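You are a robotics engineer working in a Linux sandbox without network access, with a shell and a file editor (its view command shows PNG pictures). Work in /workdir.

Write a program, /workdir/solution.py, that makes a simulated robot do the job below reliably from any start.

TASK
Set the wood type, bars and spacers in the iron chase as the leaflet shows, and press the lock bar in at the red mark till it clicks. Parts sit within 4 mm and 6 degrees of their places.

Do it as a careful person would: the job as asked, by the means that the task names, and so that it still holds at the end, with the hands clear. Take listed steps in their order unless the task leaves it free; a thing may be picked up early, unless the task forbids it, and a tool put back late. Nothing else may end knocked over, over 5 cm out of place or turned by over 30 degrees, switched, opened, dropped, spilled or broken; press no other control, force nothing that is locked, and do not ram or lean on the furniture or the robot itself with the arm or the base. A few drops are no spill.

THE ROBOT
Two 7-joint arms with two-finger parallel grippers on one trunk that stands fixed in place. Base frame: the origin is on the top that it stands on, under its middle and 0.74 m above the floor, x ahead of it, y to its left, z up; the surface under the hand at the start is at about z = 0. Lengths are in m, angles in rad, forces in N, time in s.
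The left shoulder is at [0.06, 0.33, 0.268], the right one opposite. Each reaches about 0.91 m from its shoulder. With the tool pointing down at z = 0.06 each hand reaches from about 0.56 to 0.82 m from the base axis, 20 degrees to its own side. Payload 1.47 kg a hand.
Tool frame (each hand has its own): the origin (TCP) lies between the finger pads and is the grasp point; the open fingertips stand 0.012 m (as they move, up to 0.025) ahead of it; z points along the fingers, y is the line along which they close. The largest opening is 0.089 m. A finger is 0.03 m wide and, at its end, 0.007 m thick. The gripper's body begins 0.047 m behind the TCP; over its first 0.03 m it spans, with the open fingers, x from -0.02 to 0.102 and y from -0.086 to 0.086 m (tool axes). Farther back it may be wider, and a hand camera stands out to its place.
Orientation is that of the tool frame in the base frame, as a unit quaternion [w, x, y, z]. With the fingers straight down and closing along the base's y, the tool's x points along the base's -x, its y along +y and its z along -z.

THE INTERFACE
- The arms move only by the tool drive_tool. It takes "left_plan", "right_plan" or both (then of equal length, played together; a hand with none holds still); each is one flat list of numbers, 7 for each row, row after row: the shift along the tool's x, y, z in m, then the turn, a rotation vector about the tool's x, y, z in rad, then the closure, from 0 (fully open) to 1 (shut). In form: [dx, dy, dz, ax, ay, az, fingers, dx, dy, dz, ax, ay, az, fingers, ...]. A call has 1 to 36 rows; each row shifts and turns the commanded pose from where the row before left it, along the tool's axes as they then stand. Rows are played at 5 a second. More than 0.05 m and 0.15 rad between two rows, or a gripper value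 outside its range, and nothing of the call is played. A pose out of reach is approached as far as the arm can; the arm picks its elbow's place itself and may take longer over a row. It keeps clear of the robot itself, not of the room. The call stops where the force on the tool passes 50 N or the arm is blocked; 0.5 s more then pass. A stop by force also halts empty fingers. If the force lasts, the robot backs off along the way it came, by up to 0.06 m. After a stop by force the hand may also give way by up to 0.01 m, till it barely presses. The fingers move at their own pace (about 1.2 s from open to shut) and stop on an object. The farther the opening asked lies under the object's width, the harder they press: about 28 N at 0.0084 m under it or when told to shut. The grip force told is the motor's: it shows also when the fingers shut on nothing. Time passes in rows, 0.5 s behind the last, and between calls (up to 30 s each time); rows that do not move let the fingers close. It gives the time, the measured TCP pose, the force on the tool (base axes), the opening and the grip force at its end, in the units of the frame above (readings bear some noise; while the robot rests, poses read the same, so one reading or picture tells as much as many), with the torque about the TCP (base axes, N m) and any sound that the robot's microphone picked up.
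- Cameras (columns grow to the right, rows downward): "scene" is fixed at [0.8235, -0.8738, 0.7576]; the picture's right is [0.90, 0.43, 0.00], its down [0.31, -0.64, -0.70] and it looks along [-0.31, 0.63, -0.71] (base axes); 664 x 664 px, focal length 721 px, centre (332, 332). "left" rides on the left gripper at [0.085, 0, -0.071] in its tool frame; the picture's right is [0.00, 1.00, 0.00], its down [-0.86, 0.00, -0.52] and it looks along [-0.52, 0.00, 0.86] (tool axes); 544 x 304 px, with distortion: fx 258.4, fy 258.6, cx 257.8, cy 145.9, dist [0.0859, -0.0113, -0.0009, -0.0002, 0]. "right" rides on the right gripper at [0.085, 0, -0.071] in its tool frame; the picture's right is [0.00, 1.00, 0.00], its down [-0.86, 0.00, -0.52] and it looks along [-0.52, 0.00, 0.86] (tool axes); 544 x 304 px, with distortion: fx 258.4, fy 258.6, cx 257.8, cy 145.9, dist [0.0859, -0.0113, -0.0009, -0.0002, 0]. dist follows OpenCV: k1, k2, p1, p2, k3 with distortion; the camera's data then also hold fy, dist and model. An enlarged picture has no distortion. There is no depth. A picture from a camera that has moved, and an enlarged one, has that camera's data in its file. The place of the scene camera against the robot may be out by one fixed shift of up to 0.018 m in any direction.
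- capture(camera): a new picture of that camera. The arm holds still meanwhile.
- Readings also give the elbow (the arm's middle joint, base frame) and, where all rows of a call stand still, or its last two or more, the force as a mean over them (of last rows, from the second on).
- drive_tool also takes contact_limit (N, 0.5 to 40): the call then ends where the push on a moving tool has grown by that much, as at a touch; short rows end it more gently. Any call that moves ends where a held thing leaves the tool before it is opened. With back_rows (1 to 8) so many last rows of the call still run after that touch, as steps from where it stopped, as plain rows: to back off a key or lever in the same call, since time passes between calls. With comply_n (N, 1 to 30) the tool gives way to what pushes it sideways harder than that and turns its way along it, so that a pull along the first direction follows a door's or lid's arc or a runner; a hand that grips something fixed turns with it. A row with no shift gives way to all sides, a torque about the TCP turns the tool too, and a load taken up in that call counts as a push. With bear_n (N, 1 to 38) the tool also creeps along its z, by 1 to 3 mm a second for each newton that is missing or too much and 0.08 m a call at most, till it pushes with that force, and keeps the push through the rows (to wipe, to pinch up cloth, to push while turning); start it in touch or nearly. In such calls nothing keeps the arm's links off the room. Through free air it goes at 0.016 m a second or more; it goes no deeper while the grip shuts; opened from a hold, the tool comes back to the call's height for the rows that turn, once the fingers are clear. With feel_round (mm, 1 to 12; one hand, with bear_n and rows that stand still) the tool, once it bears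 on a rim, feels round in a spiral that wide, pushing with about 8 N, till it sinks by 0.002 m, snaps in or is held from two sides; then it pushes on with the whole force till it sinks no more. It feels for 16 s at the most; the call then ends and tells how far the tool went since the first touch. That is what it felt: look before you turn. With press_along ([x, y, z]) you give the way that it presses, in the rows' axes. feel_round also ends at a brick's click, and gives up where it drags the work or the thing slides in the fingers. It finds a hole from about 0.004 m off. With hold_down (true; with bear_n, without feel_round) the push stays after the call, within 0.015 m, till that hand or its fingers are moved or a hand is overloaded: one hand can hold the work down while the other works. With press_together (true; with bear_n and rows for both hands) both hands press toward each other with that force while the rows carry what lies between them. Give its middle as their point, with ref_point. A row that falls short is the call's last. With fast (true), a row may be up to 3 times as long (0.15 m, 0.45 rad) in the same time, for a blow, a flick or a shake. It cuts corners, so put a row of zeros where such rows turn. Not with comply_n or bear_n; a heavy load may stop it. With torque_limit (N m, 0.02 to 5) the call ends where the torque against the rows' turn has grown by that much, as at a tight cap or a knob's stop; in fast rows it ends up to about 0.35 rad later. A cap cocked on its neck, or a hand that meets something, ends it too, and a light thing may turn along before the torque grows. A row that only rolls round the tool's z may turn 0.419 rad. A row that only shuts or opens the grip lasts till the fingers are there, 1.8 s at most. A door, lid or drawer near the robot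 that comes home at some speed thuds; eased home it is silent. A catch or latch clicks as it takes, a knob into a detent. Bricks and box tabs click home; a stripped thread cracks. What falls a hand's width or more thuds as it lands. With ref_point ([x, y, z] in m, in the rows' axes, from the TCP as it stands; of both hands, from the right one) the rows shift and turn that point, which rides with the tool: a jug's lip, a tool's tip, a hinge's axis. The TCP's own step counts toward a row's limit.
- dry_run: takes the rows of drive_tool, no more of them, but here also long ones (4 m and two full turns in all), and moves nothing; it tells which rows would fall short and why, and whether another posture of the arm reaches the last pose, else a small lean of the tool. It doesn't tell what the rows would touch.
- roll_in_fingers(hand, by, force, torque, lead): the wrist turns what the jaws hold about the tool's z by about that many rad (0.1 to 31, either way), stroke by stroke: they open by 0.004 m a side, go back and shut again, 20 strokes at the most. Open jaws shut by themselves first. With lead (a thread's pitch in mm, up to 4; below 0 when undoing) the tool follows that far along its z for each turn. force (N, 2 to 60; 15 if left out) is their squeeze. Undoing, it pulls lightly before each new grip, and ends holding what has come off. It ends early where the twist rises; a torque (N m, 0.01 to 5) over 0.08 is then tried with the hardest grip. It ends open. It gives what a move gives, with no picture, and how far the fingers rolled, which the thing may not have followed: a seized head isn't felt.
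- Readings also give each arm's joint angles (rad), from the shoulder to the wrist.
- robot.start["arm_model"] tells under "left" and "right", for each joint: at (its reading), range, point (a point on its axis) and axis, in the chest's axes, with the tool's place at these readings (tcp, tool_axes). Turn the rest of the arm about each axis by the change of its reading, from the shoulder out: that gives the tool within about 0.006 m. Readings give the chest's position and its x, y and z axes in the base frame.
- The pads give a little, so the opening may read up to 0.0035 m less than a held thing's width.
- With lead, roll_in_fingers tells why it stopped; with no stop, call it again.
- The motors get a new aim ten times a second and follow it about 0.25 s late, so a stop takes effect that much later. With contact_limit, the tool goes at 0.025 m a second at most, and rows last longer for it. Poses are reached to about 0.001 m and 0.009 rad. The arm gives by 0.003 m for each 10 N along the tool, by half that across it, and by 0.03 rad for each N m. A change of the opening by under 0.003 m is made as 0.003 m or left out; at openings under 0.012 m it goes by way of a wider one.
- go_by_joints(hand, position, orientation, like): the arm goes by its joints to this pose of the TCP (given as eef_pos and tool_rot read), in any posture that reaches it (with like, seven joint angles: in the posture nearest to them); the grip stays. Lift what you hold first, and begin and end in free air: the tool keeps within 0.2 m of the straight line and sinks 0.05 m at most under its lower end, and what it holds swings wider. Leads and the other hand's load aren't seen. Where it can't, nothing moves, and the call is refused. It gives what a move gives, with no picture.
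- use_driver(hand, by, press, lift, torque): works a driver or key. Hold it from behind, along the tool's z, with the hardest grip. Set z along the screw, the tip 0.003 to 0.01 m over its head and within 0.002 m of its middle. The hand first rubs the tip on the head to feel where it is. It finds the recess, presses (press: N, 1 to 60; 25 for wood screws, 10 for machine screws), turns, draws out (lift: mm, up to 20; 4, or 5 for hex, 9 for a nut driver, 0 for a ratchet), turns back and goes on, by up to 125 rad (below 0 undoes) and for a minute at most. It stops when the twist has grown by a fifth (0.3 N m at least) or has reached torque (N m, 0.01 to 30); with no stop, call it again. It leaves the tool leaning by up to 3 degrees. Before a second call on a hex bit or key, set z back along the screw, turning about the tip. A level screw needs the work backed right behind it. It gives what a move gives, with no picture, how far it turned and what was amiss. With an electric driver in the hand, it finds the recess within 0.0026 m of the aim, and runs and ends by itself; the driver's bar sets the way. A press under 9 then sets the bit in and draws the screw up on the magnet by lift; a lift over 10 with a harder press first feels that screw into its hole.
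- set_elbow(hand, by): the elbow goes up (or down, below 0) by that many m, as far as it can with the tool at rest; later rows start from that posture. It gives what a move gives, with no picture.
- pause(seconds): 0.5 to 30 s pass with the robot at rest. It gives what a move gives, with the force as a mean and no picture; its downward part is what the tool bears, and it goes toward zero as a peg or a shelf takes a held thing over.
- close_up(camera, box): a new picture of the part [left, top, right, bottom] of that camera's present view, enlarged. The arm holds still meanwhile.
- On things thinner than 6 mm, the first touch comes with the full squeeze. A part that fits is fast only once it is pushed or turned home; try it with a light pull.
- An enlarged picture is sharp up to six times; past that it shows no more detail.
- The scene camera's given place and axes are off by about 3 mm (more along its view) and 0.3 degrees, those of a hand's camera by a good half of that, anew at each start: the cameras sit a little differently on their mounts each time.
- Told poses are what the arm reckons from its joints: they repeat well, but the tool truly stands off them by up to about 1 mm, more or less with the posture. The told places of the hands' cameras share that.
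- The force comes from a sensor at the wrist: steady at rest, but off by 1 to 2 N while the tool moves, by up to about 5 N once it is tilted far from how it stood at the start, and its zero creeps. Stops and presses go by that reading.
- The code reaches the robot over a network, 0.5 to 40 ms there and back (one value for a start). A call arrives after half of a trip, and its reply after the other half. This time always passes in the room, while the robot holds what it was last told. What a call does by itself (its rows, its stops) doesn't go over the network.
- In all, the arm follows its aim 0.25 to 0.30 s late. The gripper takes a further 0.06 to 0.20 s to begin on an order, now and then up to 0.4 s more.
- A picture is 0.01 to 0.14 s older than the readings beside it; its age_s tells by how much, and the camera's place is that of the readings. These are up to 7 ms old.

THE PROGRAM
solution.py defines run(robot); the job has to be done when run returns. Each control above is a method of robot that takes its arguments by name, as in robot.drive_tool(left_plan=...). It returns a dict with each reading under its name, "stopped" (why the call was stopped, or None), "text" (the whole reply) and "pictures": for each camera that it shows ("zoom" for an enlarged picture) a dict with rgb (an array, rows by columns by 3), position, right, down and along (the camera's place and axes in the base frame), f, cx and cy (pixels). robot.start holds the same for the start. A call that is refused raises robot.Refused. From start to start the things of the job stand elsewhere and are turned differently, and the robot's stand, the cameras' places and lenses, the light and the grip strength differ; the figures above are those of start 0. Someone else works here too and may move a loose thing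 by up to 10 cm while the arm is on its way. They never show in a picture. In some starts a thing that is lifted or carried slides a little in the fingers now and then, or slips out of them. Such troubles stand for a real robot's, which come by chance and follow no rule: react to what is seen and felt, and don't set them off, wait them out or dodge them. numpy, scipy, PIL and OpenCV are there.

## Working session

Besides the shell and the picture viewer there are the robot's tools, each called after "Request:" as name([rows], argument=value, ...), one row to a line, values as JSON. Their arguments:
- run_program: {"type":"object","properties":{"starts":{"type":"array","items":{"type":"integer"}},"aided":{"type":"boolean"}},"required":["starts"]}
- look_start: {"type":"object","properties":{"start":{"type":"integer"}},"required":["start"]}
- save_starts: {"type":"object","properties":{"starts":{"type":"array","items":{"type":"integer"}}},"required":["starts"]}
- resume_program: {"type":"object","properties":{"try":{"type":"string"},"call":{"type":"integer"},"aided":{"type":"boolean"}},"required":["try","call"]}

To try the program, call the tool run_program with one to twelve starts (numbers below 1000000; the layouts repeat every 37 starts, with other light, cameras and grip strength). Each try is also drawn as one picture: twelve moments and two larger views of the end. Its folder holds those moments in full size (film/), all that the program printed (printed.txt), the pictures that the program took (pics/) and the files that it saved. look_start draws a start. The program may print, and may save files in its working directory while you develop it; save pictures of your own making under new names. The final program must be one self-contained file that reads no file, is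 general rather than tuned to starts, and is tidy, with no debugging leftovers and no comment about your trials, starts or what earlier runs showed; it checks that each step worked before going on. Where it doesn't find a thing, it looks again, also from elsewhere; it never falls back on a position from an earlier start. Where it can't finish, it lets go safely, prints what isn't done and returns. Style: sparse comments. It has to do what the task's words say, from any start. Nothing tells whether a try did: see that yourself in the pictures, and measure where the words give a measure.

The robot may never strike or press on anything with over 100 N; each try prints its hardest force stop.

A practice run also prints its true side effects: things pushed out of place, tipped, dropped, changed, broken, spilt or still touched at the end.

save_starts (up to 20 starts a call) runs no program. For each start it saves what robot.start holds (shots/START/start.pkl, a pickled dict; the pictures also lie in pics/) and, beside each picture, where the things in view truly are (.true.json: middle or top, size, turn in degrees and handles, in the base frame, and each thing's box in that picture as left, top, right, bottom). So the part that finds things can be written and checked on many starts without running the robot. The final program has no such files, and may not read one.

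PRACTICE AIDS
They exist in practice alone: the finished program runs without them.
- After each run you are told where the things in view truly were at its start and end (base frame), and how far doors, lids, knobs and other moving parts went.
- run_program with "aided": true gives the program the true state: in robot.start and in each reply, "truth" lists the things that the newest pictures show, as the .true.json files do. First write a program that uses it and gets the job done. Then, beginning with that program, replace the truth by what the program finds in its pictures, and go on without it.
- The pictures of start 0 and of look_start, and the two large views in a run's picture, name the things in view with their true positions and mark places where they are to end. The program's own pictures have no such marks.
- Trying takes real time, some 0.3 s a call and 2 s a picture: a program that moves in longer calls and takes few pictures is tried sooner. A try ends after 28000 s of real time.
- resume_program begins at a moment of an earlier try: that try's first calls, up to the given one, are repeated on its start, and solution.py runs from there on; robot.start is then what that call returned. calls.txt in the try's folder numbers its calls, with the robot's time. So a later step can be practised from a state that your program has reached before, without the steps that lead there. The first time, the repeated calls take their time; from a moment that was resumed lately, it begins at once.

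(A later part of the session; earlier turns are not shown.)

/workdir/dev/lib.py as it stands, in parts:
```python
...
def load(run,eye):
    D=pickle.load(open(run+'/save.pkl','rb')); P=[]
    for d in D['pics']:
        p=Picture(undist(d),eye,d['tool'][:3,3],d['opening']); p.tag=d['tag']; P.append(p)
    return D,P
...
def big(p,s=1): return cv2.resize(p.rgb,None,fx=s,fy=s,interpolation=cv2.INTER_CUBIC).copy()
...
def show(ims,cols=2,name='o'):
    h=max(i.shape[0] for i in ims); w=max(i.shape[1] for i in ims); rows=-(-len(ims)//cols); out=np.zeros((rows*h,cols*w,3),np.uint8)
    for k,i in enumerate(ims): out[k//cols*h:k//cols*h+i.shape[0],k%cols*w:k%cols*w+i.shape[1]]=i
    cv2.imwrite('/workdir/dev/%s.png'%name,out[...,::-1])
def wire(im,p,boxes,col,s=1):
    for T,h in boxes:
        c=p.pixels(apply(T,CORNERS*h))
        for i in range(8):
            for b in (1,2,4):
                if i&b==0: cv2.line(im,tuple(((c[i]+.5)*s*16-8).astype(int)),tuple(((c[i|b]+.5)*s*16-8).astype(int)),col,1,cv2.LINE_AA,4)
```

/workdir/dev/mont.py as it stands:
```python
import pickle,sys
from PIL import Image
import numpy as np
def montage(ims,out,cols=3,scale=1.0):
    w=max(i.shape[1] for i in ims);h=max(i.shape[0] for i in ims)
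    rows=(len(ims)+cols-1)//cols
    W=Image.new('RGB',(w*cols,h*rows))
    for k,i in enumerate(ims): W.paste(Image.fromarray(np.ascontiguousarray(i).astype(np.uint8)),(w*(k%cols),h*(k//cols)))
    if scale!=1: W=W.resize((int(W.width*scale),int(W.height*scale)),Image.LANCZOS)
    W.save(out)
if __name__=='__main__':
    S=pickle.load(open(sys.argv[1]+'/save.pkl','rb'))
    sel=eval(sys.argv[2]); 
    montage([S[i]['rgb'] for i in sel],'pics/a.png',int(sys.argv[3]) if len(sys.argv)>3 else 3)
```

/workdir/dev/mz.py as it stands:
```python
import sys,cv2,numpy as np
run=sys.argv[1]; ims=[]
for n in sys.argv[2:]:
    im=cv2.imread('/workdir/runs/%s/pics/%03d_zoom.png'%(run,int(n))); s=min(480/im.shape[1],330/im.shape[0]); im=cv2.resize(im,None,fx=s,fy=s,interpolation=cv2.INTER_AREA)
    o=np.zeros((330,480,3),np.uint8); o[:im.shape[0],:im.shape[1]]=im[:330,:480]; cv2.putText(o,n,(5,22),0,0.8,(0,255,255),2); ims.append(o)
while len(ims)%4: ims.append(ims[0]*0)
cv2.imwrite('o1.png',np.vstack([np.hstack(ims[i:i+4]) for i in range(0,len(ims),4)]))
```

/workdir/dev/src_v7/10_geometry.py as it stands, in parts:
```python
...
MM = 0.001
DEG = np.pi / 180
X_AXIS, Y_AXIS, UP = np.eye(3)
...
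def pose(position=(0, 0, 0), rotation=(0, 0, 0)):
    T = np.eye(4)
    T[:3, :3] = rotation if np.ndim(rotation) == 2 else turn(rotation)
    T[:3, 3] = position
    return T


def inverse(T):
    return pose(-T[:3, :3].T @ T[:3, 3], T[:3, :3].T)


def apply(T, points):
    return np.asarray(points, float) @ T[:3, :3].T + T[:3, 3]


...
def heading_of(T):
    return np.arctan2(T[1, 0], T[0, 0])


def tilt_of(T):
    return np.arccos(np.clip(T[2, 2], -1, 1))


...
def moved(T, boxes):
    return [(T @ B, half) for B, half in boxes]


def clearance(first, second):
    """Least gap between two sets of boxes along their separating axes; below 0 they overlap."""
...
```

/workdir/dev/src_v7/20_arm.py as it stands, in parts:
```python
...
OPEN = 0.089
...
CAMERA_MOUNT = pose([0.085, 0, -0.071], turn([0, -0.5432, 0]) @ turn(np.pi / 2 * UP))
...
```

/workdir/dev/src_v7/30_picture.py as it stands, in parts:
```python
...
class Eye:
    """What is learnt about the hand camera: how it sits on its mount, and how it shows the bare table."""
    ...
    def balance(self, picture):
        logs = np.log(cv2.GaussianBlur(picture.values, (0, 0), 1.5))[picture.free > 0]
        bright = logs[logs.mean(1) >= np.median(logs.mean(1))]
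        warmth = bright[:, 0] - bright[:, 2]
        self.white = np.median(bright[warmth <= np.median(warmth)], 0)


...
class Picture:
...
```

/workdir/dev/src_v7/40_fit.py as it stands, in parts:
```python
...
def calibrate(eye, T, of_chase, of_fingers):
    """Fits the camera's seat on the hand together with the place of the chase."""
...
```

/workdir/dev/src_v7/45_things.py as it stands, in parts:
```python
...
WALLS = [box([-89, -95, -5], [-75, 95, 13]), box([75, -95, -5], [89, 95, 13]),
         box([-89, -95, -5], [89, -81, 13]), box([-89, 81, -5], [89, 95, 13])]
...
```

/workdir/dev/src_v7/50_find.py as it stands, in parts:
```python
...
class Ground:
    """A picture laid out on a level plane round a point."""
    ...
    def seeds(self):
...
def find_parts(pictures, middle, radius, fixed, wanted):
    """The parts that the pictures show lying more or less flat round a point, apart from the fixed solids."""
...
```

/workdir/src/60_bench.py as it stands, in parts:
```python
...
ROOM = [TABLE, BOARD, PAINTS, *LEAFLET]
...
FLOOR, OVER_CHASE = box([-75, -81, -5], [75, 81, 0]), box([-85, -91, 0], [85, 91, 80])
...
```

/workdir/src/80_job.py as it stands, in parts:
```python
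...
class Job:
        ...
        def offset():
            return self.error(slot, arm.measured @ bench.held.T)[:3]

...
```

View /workdir/dev/o1.png

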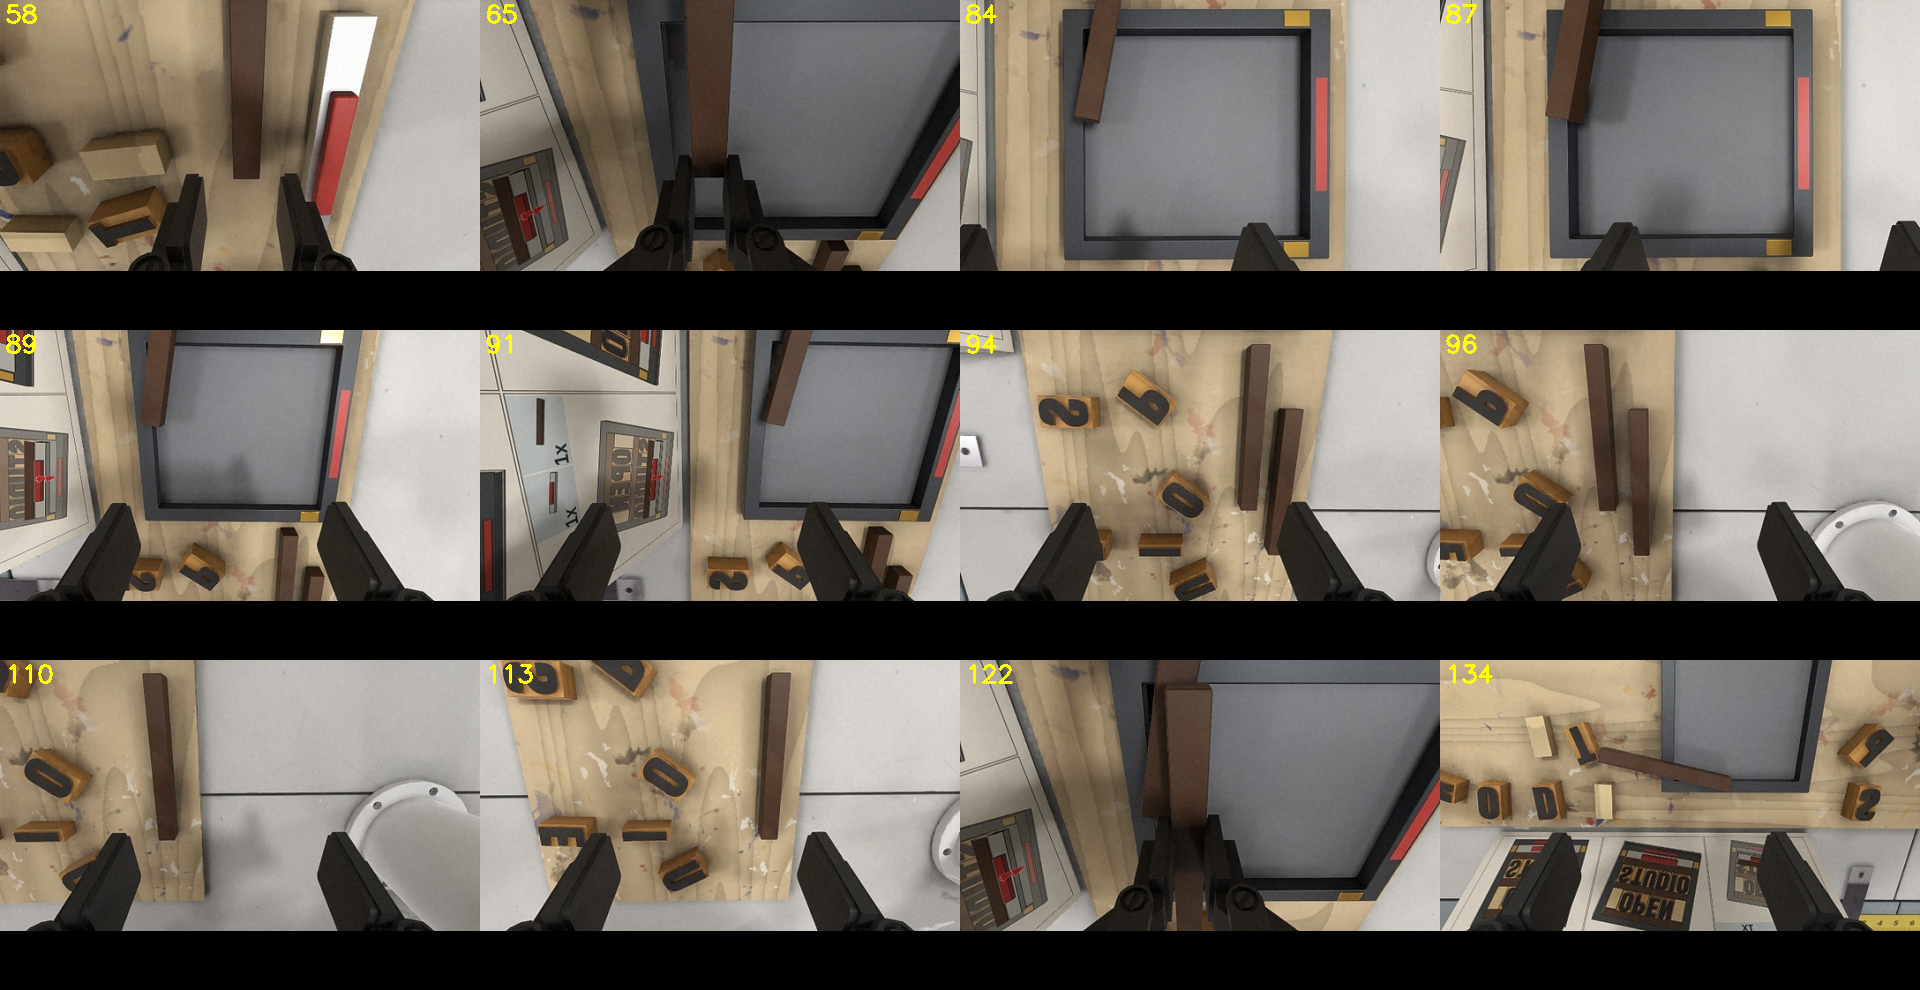

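```bash
cd /workdir/dev; python3 mz.py 034_start28 53 55 58 208 210 215 219 221 226 236 239 246 252 266 268 275 285 290 296 2>&1 | tail -1; sed -n 175,250p ../runs/034_start28/calls.txt | awk '{printf "%s:%s%s ", $1,$2,($4=="close_up"?"P":"")}'
```

```text
175:317.7P 176:319.6 177:319.6P 178:323.4 179:323.4P 180:324.9 181:324.9P 182:328.6 183:328.6P 184:330.2 185:330.2P 186:333.9 187:333.9P 188:335.5 189:335.5P 190:344.7 191:344.7P 192:345.4 193:348.2 194:349.5 195:351.0 196:353.9 197:356.8 198:357.7 199:359.0 200:362.8 201:362.8P 202:364.3 203:364.3P 204:368.3 205:373.0 206:378.3 207:379.4 208:383.2 209:383.2P 210:383.9 211:386.7 212:388.0 213:389.5 214:392.6 215:392.6P 216:393.4 217:396.5 218:398.0 219:399.4 220:400.8 221:402.3 222:403.4 223:406.1 224:409.2 225:409.9 226:411.0 227:413.6 228:413.6P 229:415.1 230:415.1P 231:419.1 232:419.2P 233:421.2 234:421.2P 235:429.7 236:429.7P 237:430.6 238:433.3 239:434.6 240:436.0 241:440.5 242:443.4 243:444.6 244:445.9 245:448.8 246:448.8P 247:450.4 248:450.4P 249:453.1 250:453.1P 
```

View /workdir/dev/o1.png

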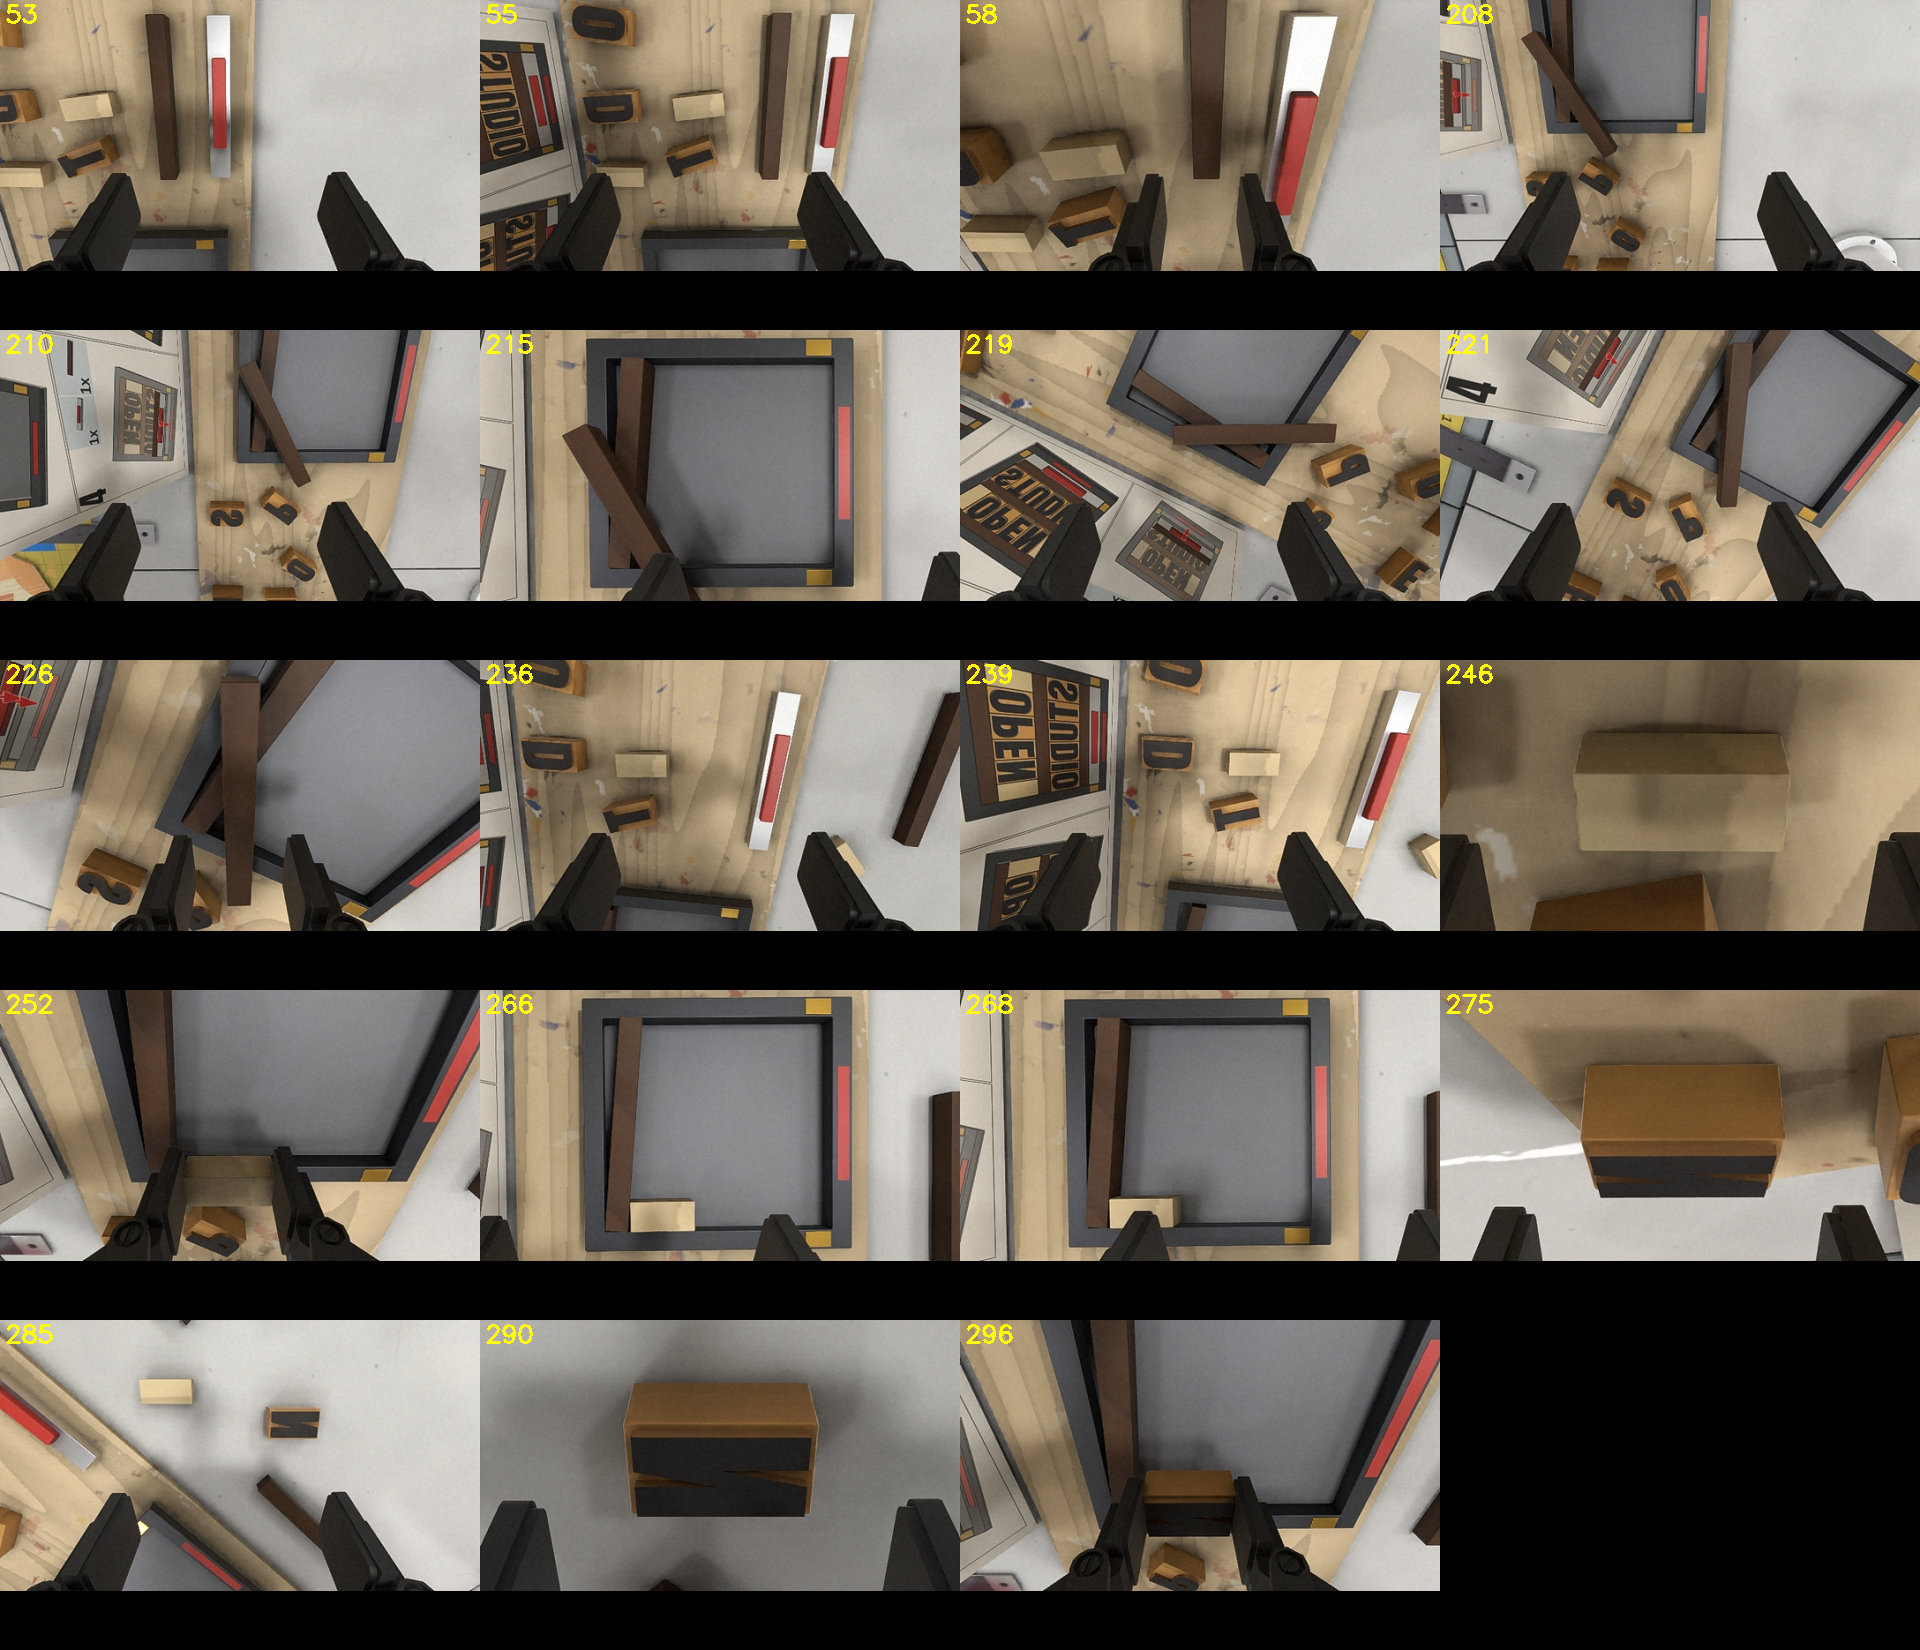

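```bash
cd /workdir/dev; python3 mz.py 034_start28 98 115 136 138 141 143 145 147 154 171 173 175 178 186 196 212 2>&1 | tail -1; sed -n 76,176p ../runs/034_start28/calls.txt | awk '{printf "%s:%s%s ", $1,$2,($4=="close_up"?"P":"")}'
```

```text
76:140.7 77:140.7P 78:144.9 79:144.9P 80:145.6 81:148.4 82:149.7 83:151.0 84:155.4 85:158.4 86:159.3 87:160.6 88:165.8 89:165.8P 90:167.3 91:167.3P 92:170.8 93:170.8P 94:171.6 95:174.1 96:175.4 97:176.9 98:180.0 99:180.0P 100:180.8 101:182.0 102:183.3 103:184.4 104:187.7 105:191.1 106:192.0 107:193.3 108:198.4 109:198.4P 110:200.4 111:200.4P 112:208.0 113:208.0P 114:209.5 115:209.5P 116:212.2 117:212.2P 118:213.8 119:213.8P 120:216.8 121:216.8P 122:217.6 123:220.3 124:221.6 125:222.9 126:226.1 127:226.1P 128:226.8 129:228.8 130:230.5 131:231.6 132:233.3 133:234.2 134:235.5 135:237.0 136:240.8 137:244.1 138:246.6 139:247.3 140:248.6 141:253.6 142:253.6P 143:255.3 144:255.3P 145:258.2 146:258.2P 147:260.5 148:260.5P 149:265.1 150:269.7 151:275.0 152:276.1 153:283.9 154:285.2 155:285.2P 156:286.0 157:288.7 158:290.0 159:291.3 160:297.2 161:298.1 162:299.1 163:300.0 164:300.0P 165:300.7 166:301.8 167:302.9 168:304.0 169:307.6 170:308.6 171:311.5 172:312.4 173:313.7 174:317.7 175:317.7P 176:319.6 
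```

View /workdir/dev/o1.png

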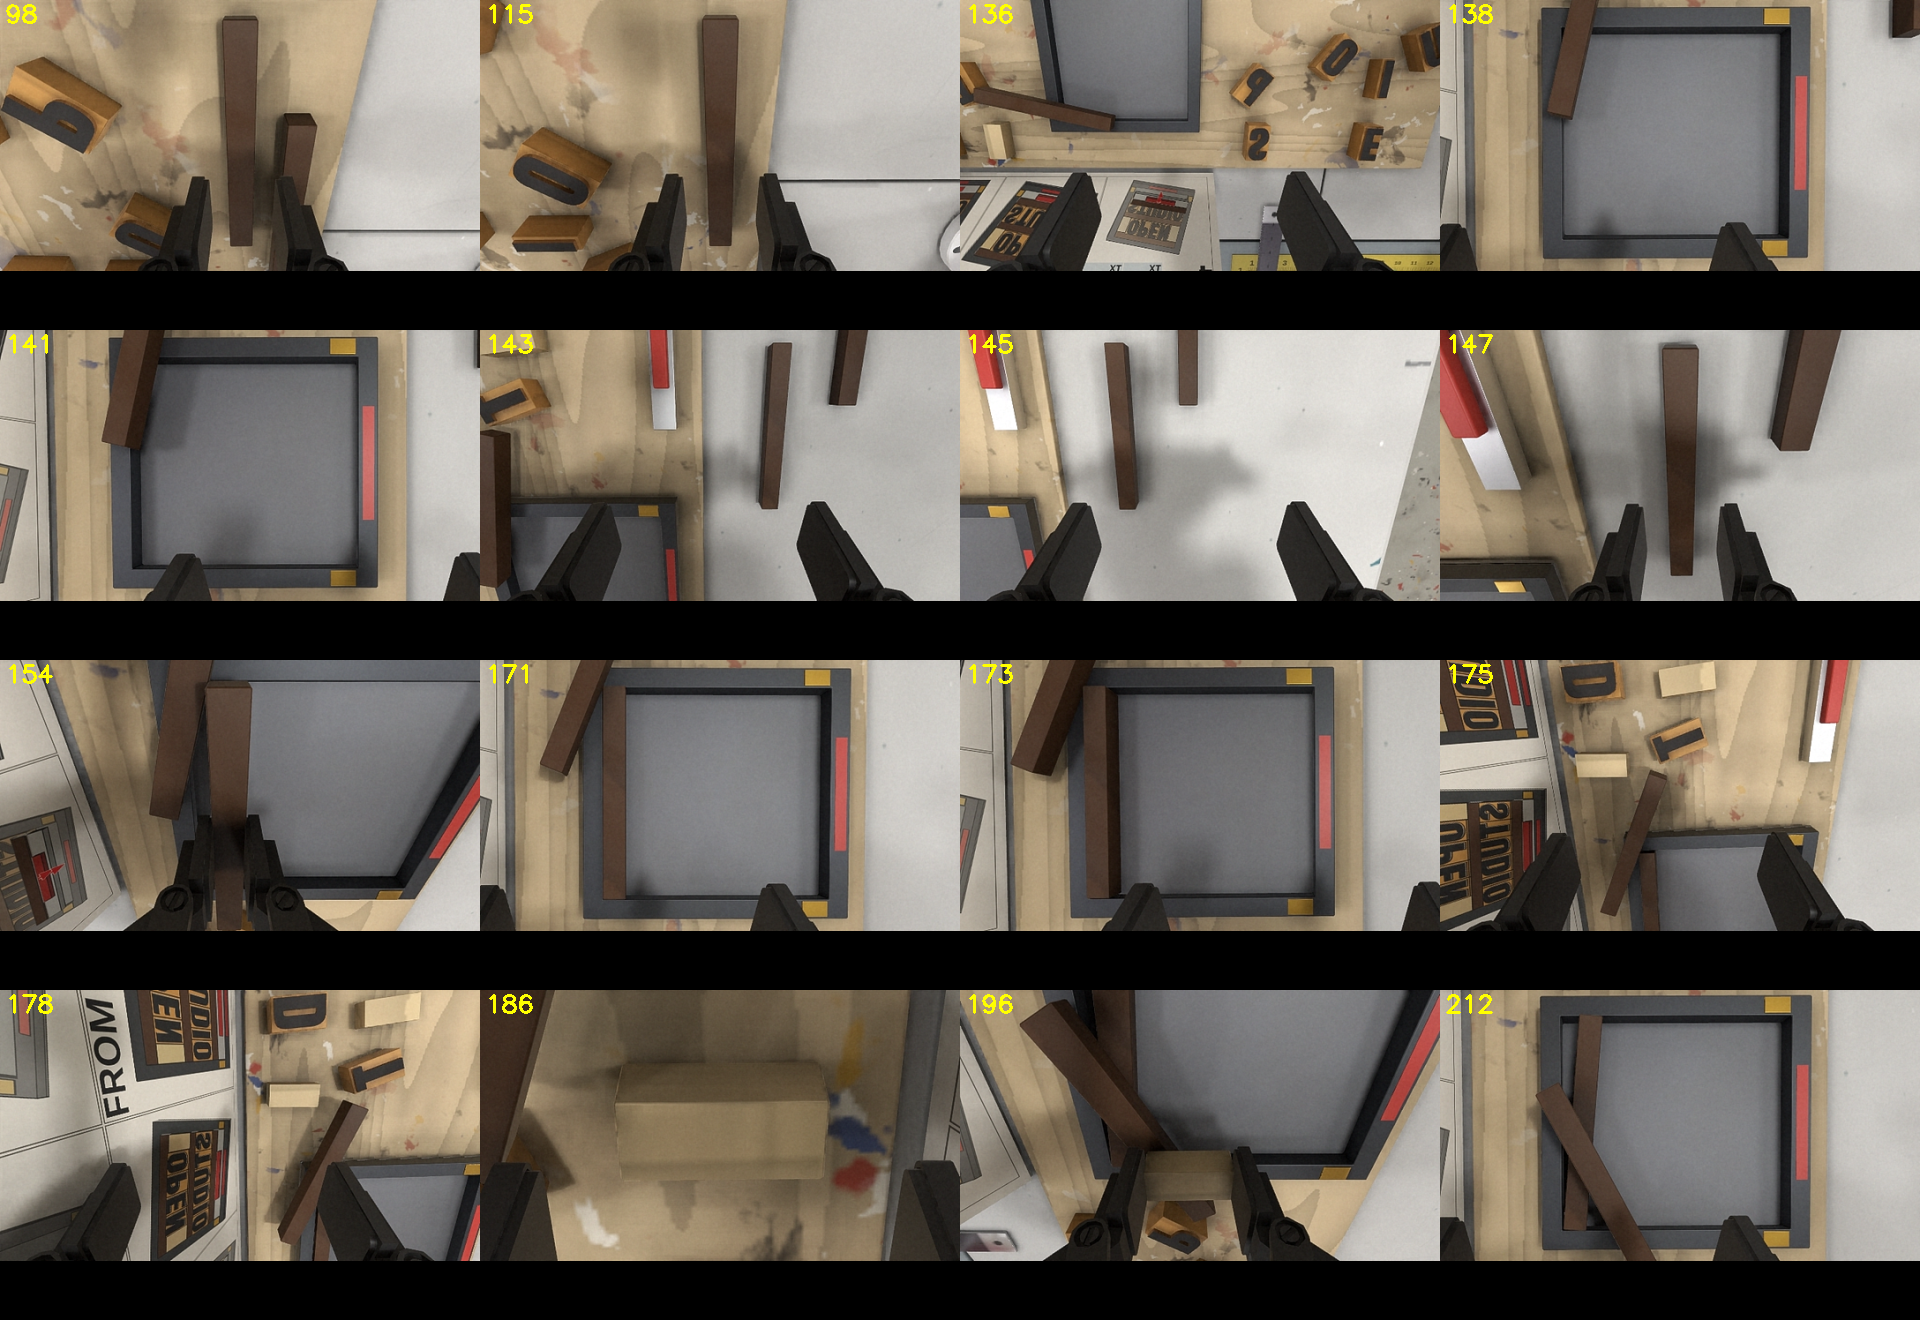

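```bash
cd /workdir/dev; cat ../runs/034_start28/pics/134_zoom.json; echo; cat > off.py <<'E'
from lib import *
def shot(run,n,eye,opening=OPEN,masked=True):
    d=json.load(open('/workdir/runs/%s/pics/%03d_zoom.json'%(run,n))); d['rgb']=cv2.imread('/workdir/runs/%s/pics/%03d_zoom.png'%(run,n))[...,::-1].copy()
    ax=Rotation.from_matrix(np.column_stack([d['right'],d['down'],d['along']])).as_matrix()
    tcp=np.array(d['position'])-ax@CAMERA_MOUNT[:3,:3].T@CAMERA_MOUNT[:3,3]
    return Picture(d,eye,tcp,opening,masked)
def setup(run='034_start28'):
    eye=Eye(); eye.balance(shot(run,4,eye))
    C=calibrate(eye,pose([0.5197,-0.3145,0.014],-45*DEG*UP),[shot(run,n,eye) for n in (6,9,11,14,18)],[shot(run,n,eye,masked=False) for n in (20,21)])
    return eye,C
E
cat > o1.py <<'E'
from off import *
import lib
run='034_start28'; eye,C=setup(); print(C[:3,3]*1e3,heading_of(C)/DEG,eye.offset[:3,3]*1e3)
fixed=moved(C,ROOM)+moved(C,[FLOOR,*WALLS]); ims=[]
_r=lib.resting
def r(part,*a):
    x=_r(part,*a)
    if part.kind.name=='bar': print('   claim',np.round(apply(inverse(C),part.place)*1e3),'t%.0f %.2f'%(tilt_of(part.T)/DEG,part.score),'clear %.1f'%(clearance(part.solids,fixed)*1e3),'->',x and '%.2f'%x.score); CL.append(part)
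    return x
lib.resting=r
for ns,target,dist in (((89,91),(0,0.07,0),0.22),((134,136),(0,0.06,0),0.29),((175,178),(0.14,0.1,0),0.22)):
    pics=[shot(run,n,eye) for n in ns]; middle=np.r_[apply(C,target)[:2],C[2,3]+15*MM]; CL=[]
    wanted=lambda x:(apply(inverse(C),x)[...,1]<0.18)&(np.abs(x-middle).max(-1)<dist)
    print(ns,[(np.round(apply(inverse(C),s[2][:3,3])*1e3),round(s[0],2)) for p in pics for s in Ground(p,middle,dist,wanted).seeds() if s[1]=='bar'])
    found=find_parts(pics,middle,dist,fixed,wanted)
    for p in pics:
        im=big(p,1)
        for q in CL: wire(im,p,q.solids,(255,0,0))
        for q in found: wire(im,p,q.solids,(0,255,0))
        ims.append(im)
show(ims,2)
E
OMP_NUM_THREADS=1 python3 o1.py
```

```text
{"position": [0.5872, -0.3625, 0.3022], "right": [-0.7132, 0.701, -0.0021], "down": [0.6728, 0.6854, 0.2785], "along": [0.1966, 0.1973, -0.9604], "f": 268.4, "cx": 259.5, "cy": 147.4, "age_s": 0.041}
[ 519.87 -314.98   15.29] -45.0358330370592 [-0.47 -1.24 -0.49]
(89, 91) [(array([-153.,  -52.,   15.]), np.float64(0.59)), (array([-126.,  -50.,   15.]), np.float64(0.59)), (array([74., 67., 15.]), np.float64(0.52)), (array([13., 80., 15.]), np.float64(0.52)), (array([55., 66., 15.]), np.float64(0.51))]
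   claim [-149.  -55.    3.] t1 0.74 clear -14.2 -> None
   claim [-143.  -55.    3.] t1 0.66 clear -17.4 -> None
   claim [62. 68. 22.] t3 0.71 clear 0.3 -> 0.71
(134, 136) [(array([81., 67., 15.]), np.float64(0.75)), (array([86., 67., 15.]), np.float64(0.74))]
(175, 178) [(array([55., 74., 15.]), np.float64(0.66)), (array([83., 86., 15.]), np.float64(0.62)), (array([69., 91., 15.]), np.float64(0.6)), (array([ 0., 73., 15.]), np.float64(0.54)), (array([83., 86., 15.]), np.float64(0.58)), (array([62., 96., 15.]), np.float64(0.57)), (array([ 41., 100.,  15.]), np.float64(0.51))]
   claim [57. 73. 11.] t3 0.58 clear -10.6 -> None
   claim [ 4. 72. 17.] t4 0.85 clear -3.5 -> 0.76
   claim [ 43. 101.  15.] t2 0.39 clear -6.9 -> None
```

View /workdir/dev/o.png

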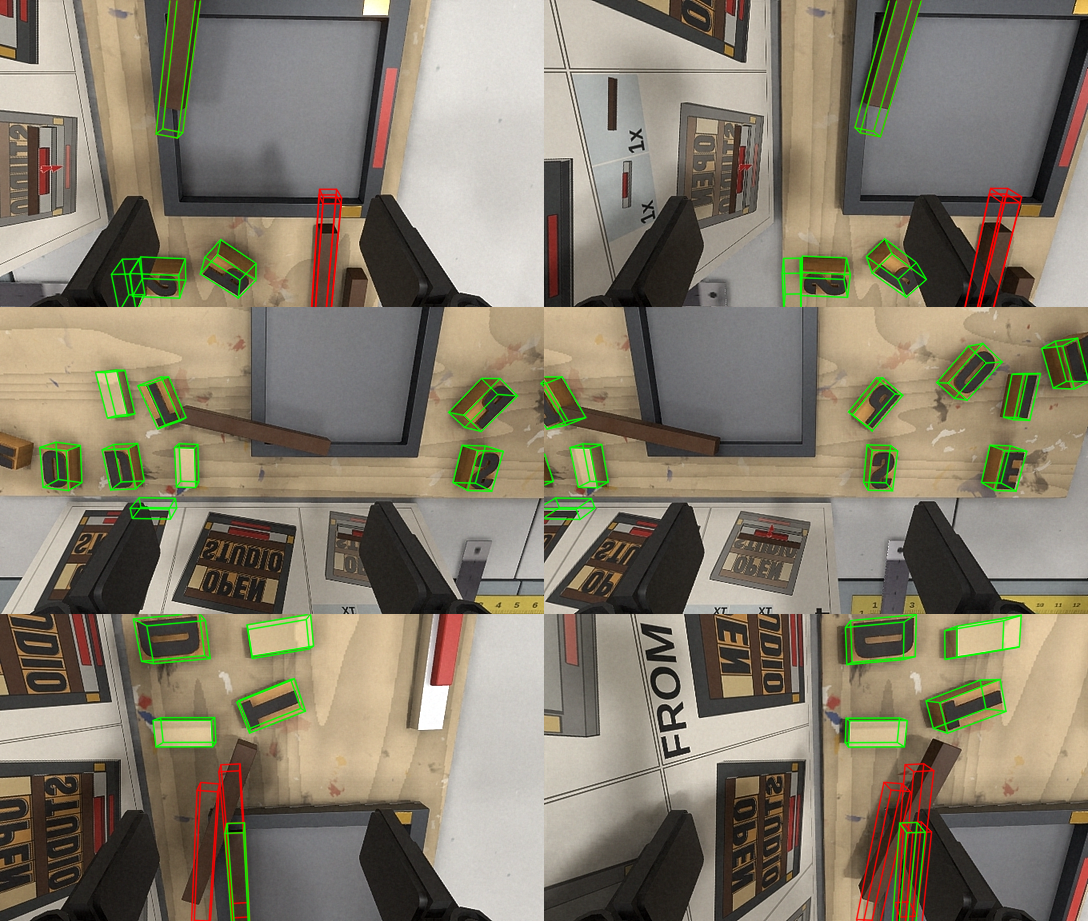

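```bash
cd /workdir; md5sum solution.py dev/final_v2.py; wc -l src/*.py solution.py; ls
```

```text
e73887dd16353d9e938608ddceff8447  solution.py
e73887dd16353d9e938608ddceff8447  dev/final_v2.py
   143 src/10_geometry.py
   177 src/20_arm.py
    88 src/30_picture.py
   132 src/40_fit.py
    91 src/45_things.py
   253 src/50_find.py
   130 src/55_hunt.py
   249 src/60_bench.py
   104 src/70_grips.py
   591 src/80_job.py
  1958 solution.py
  3916 total
__pycache__
dev
pics
runs
shots
solution.py
src
start0
stats.py
```

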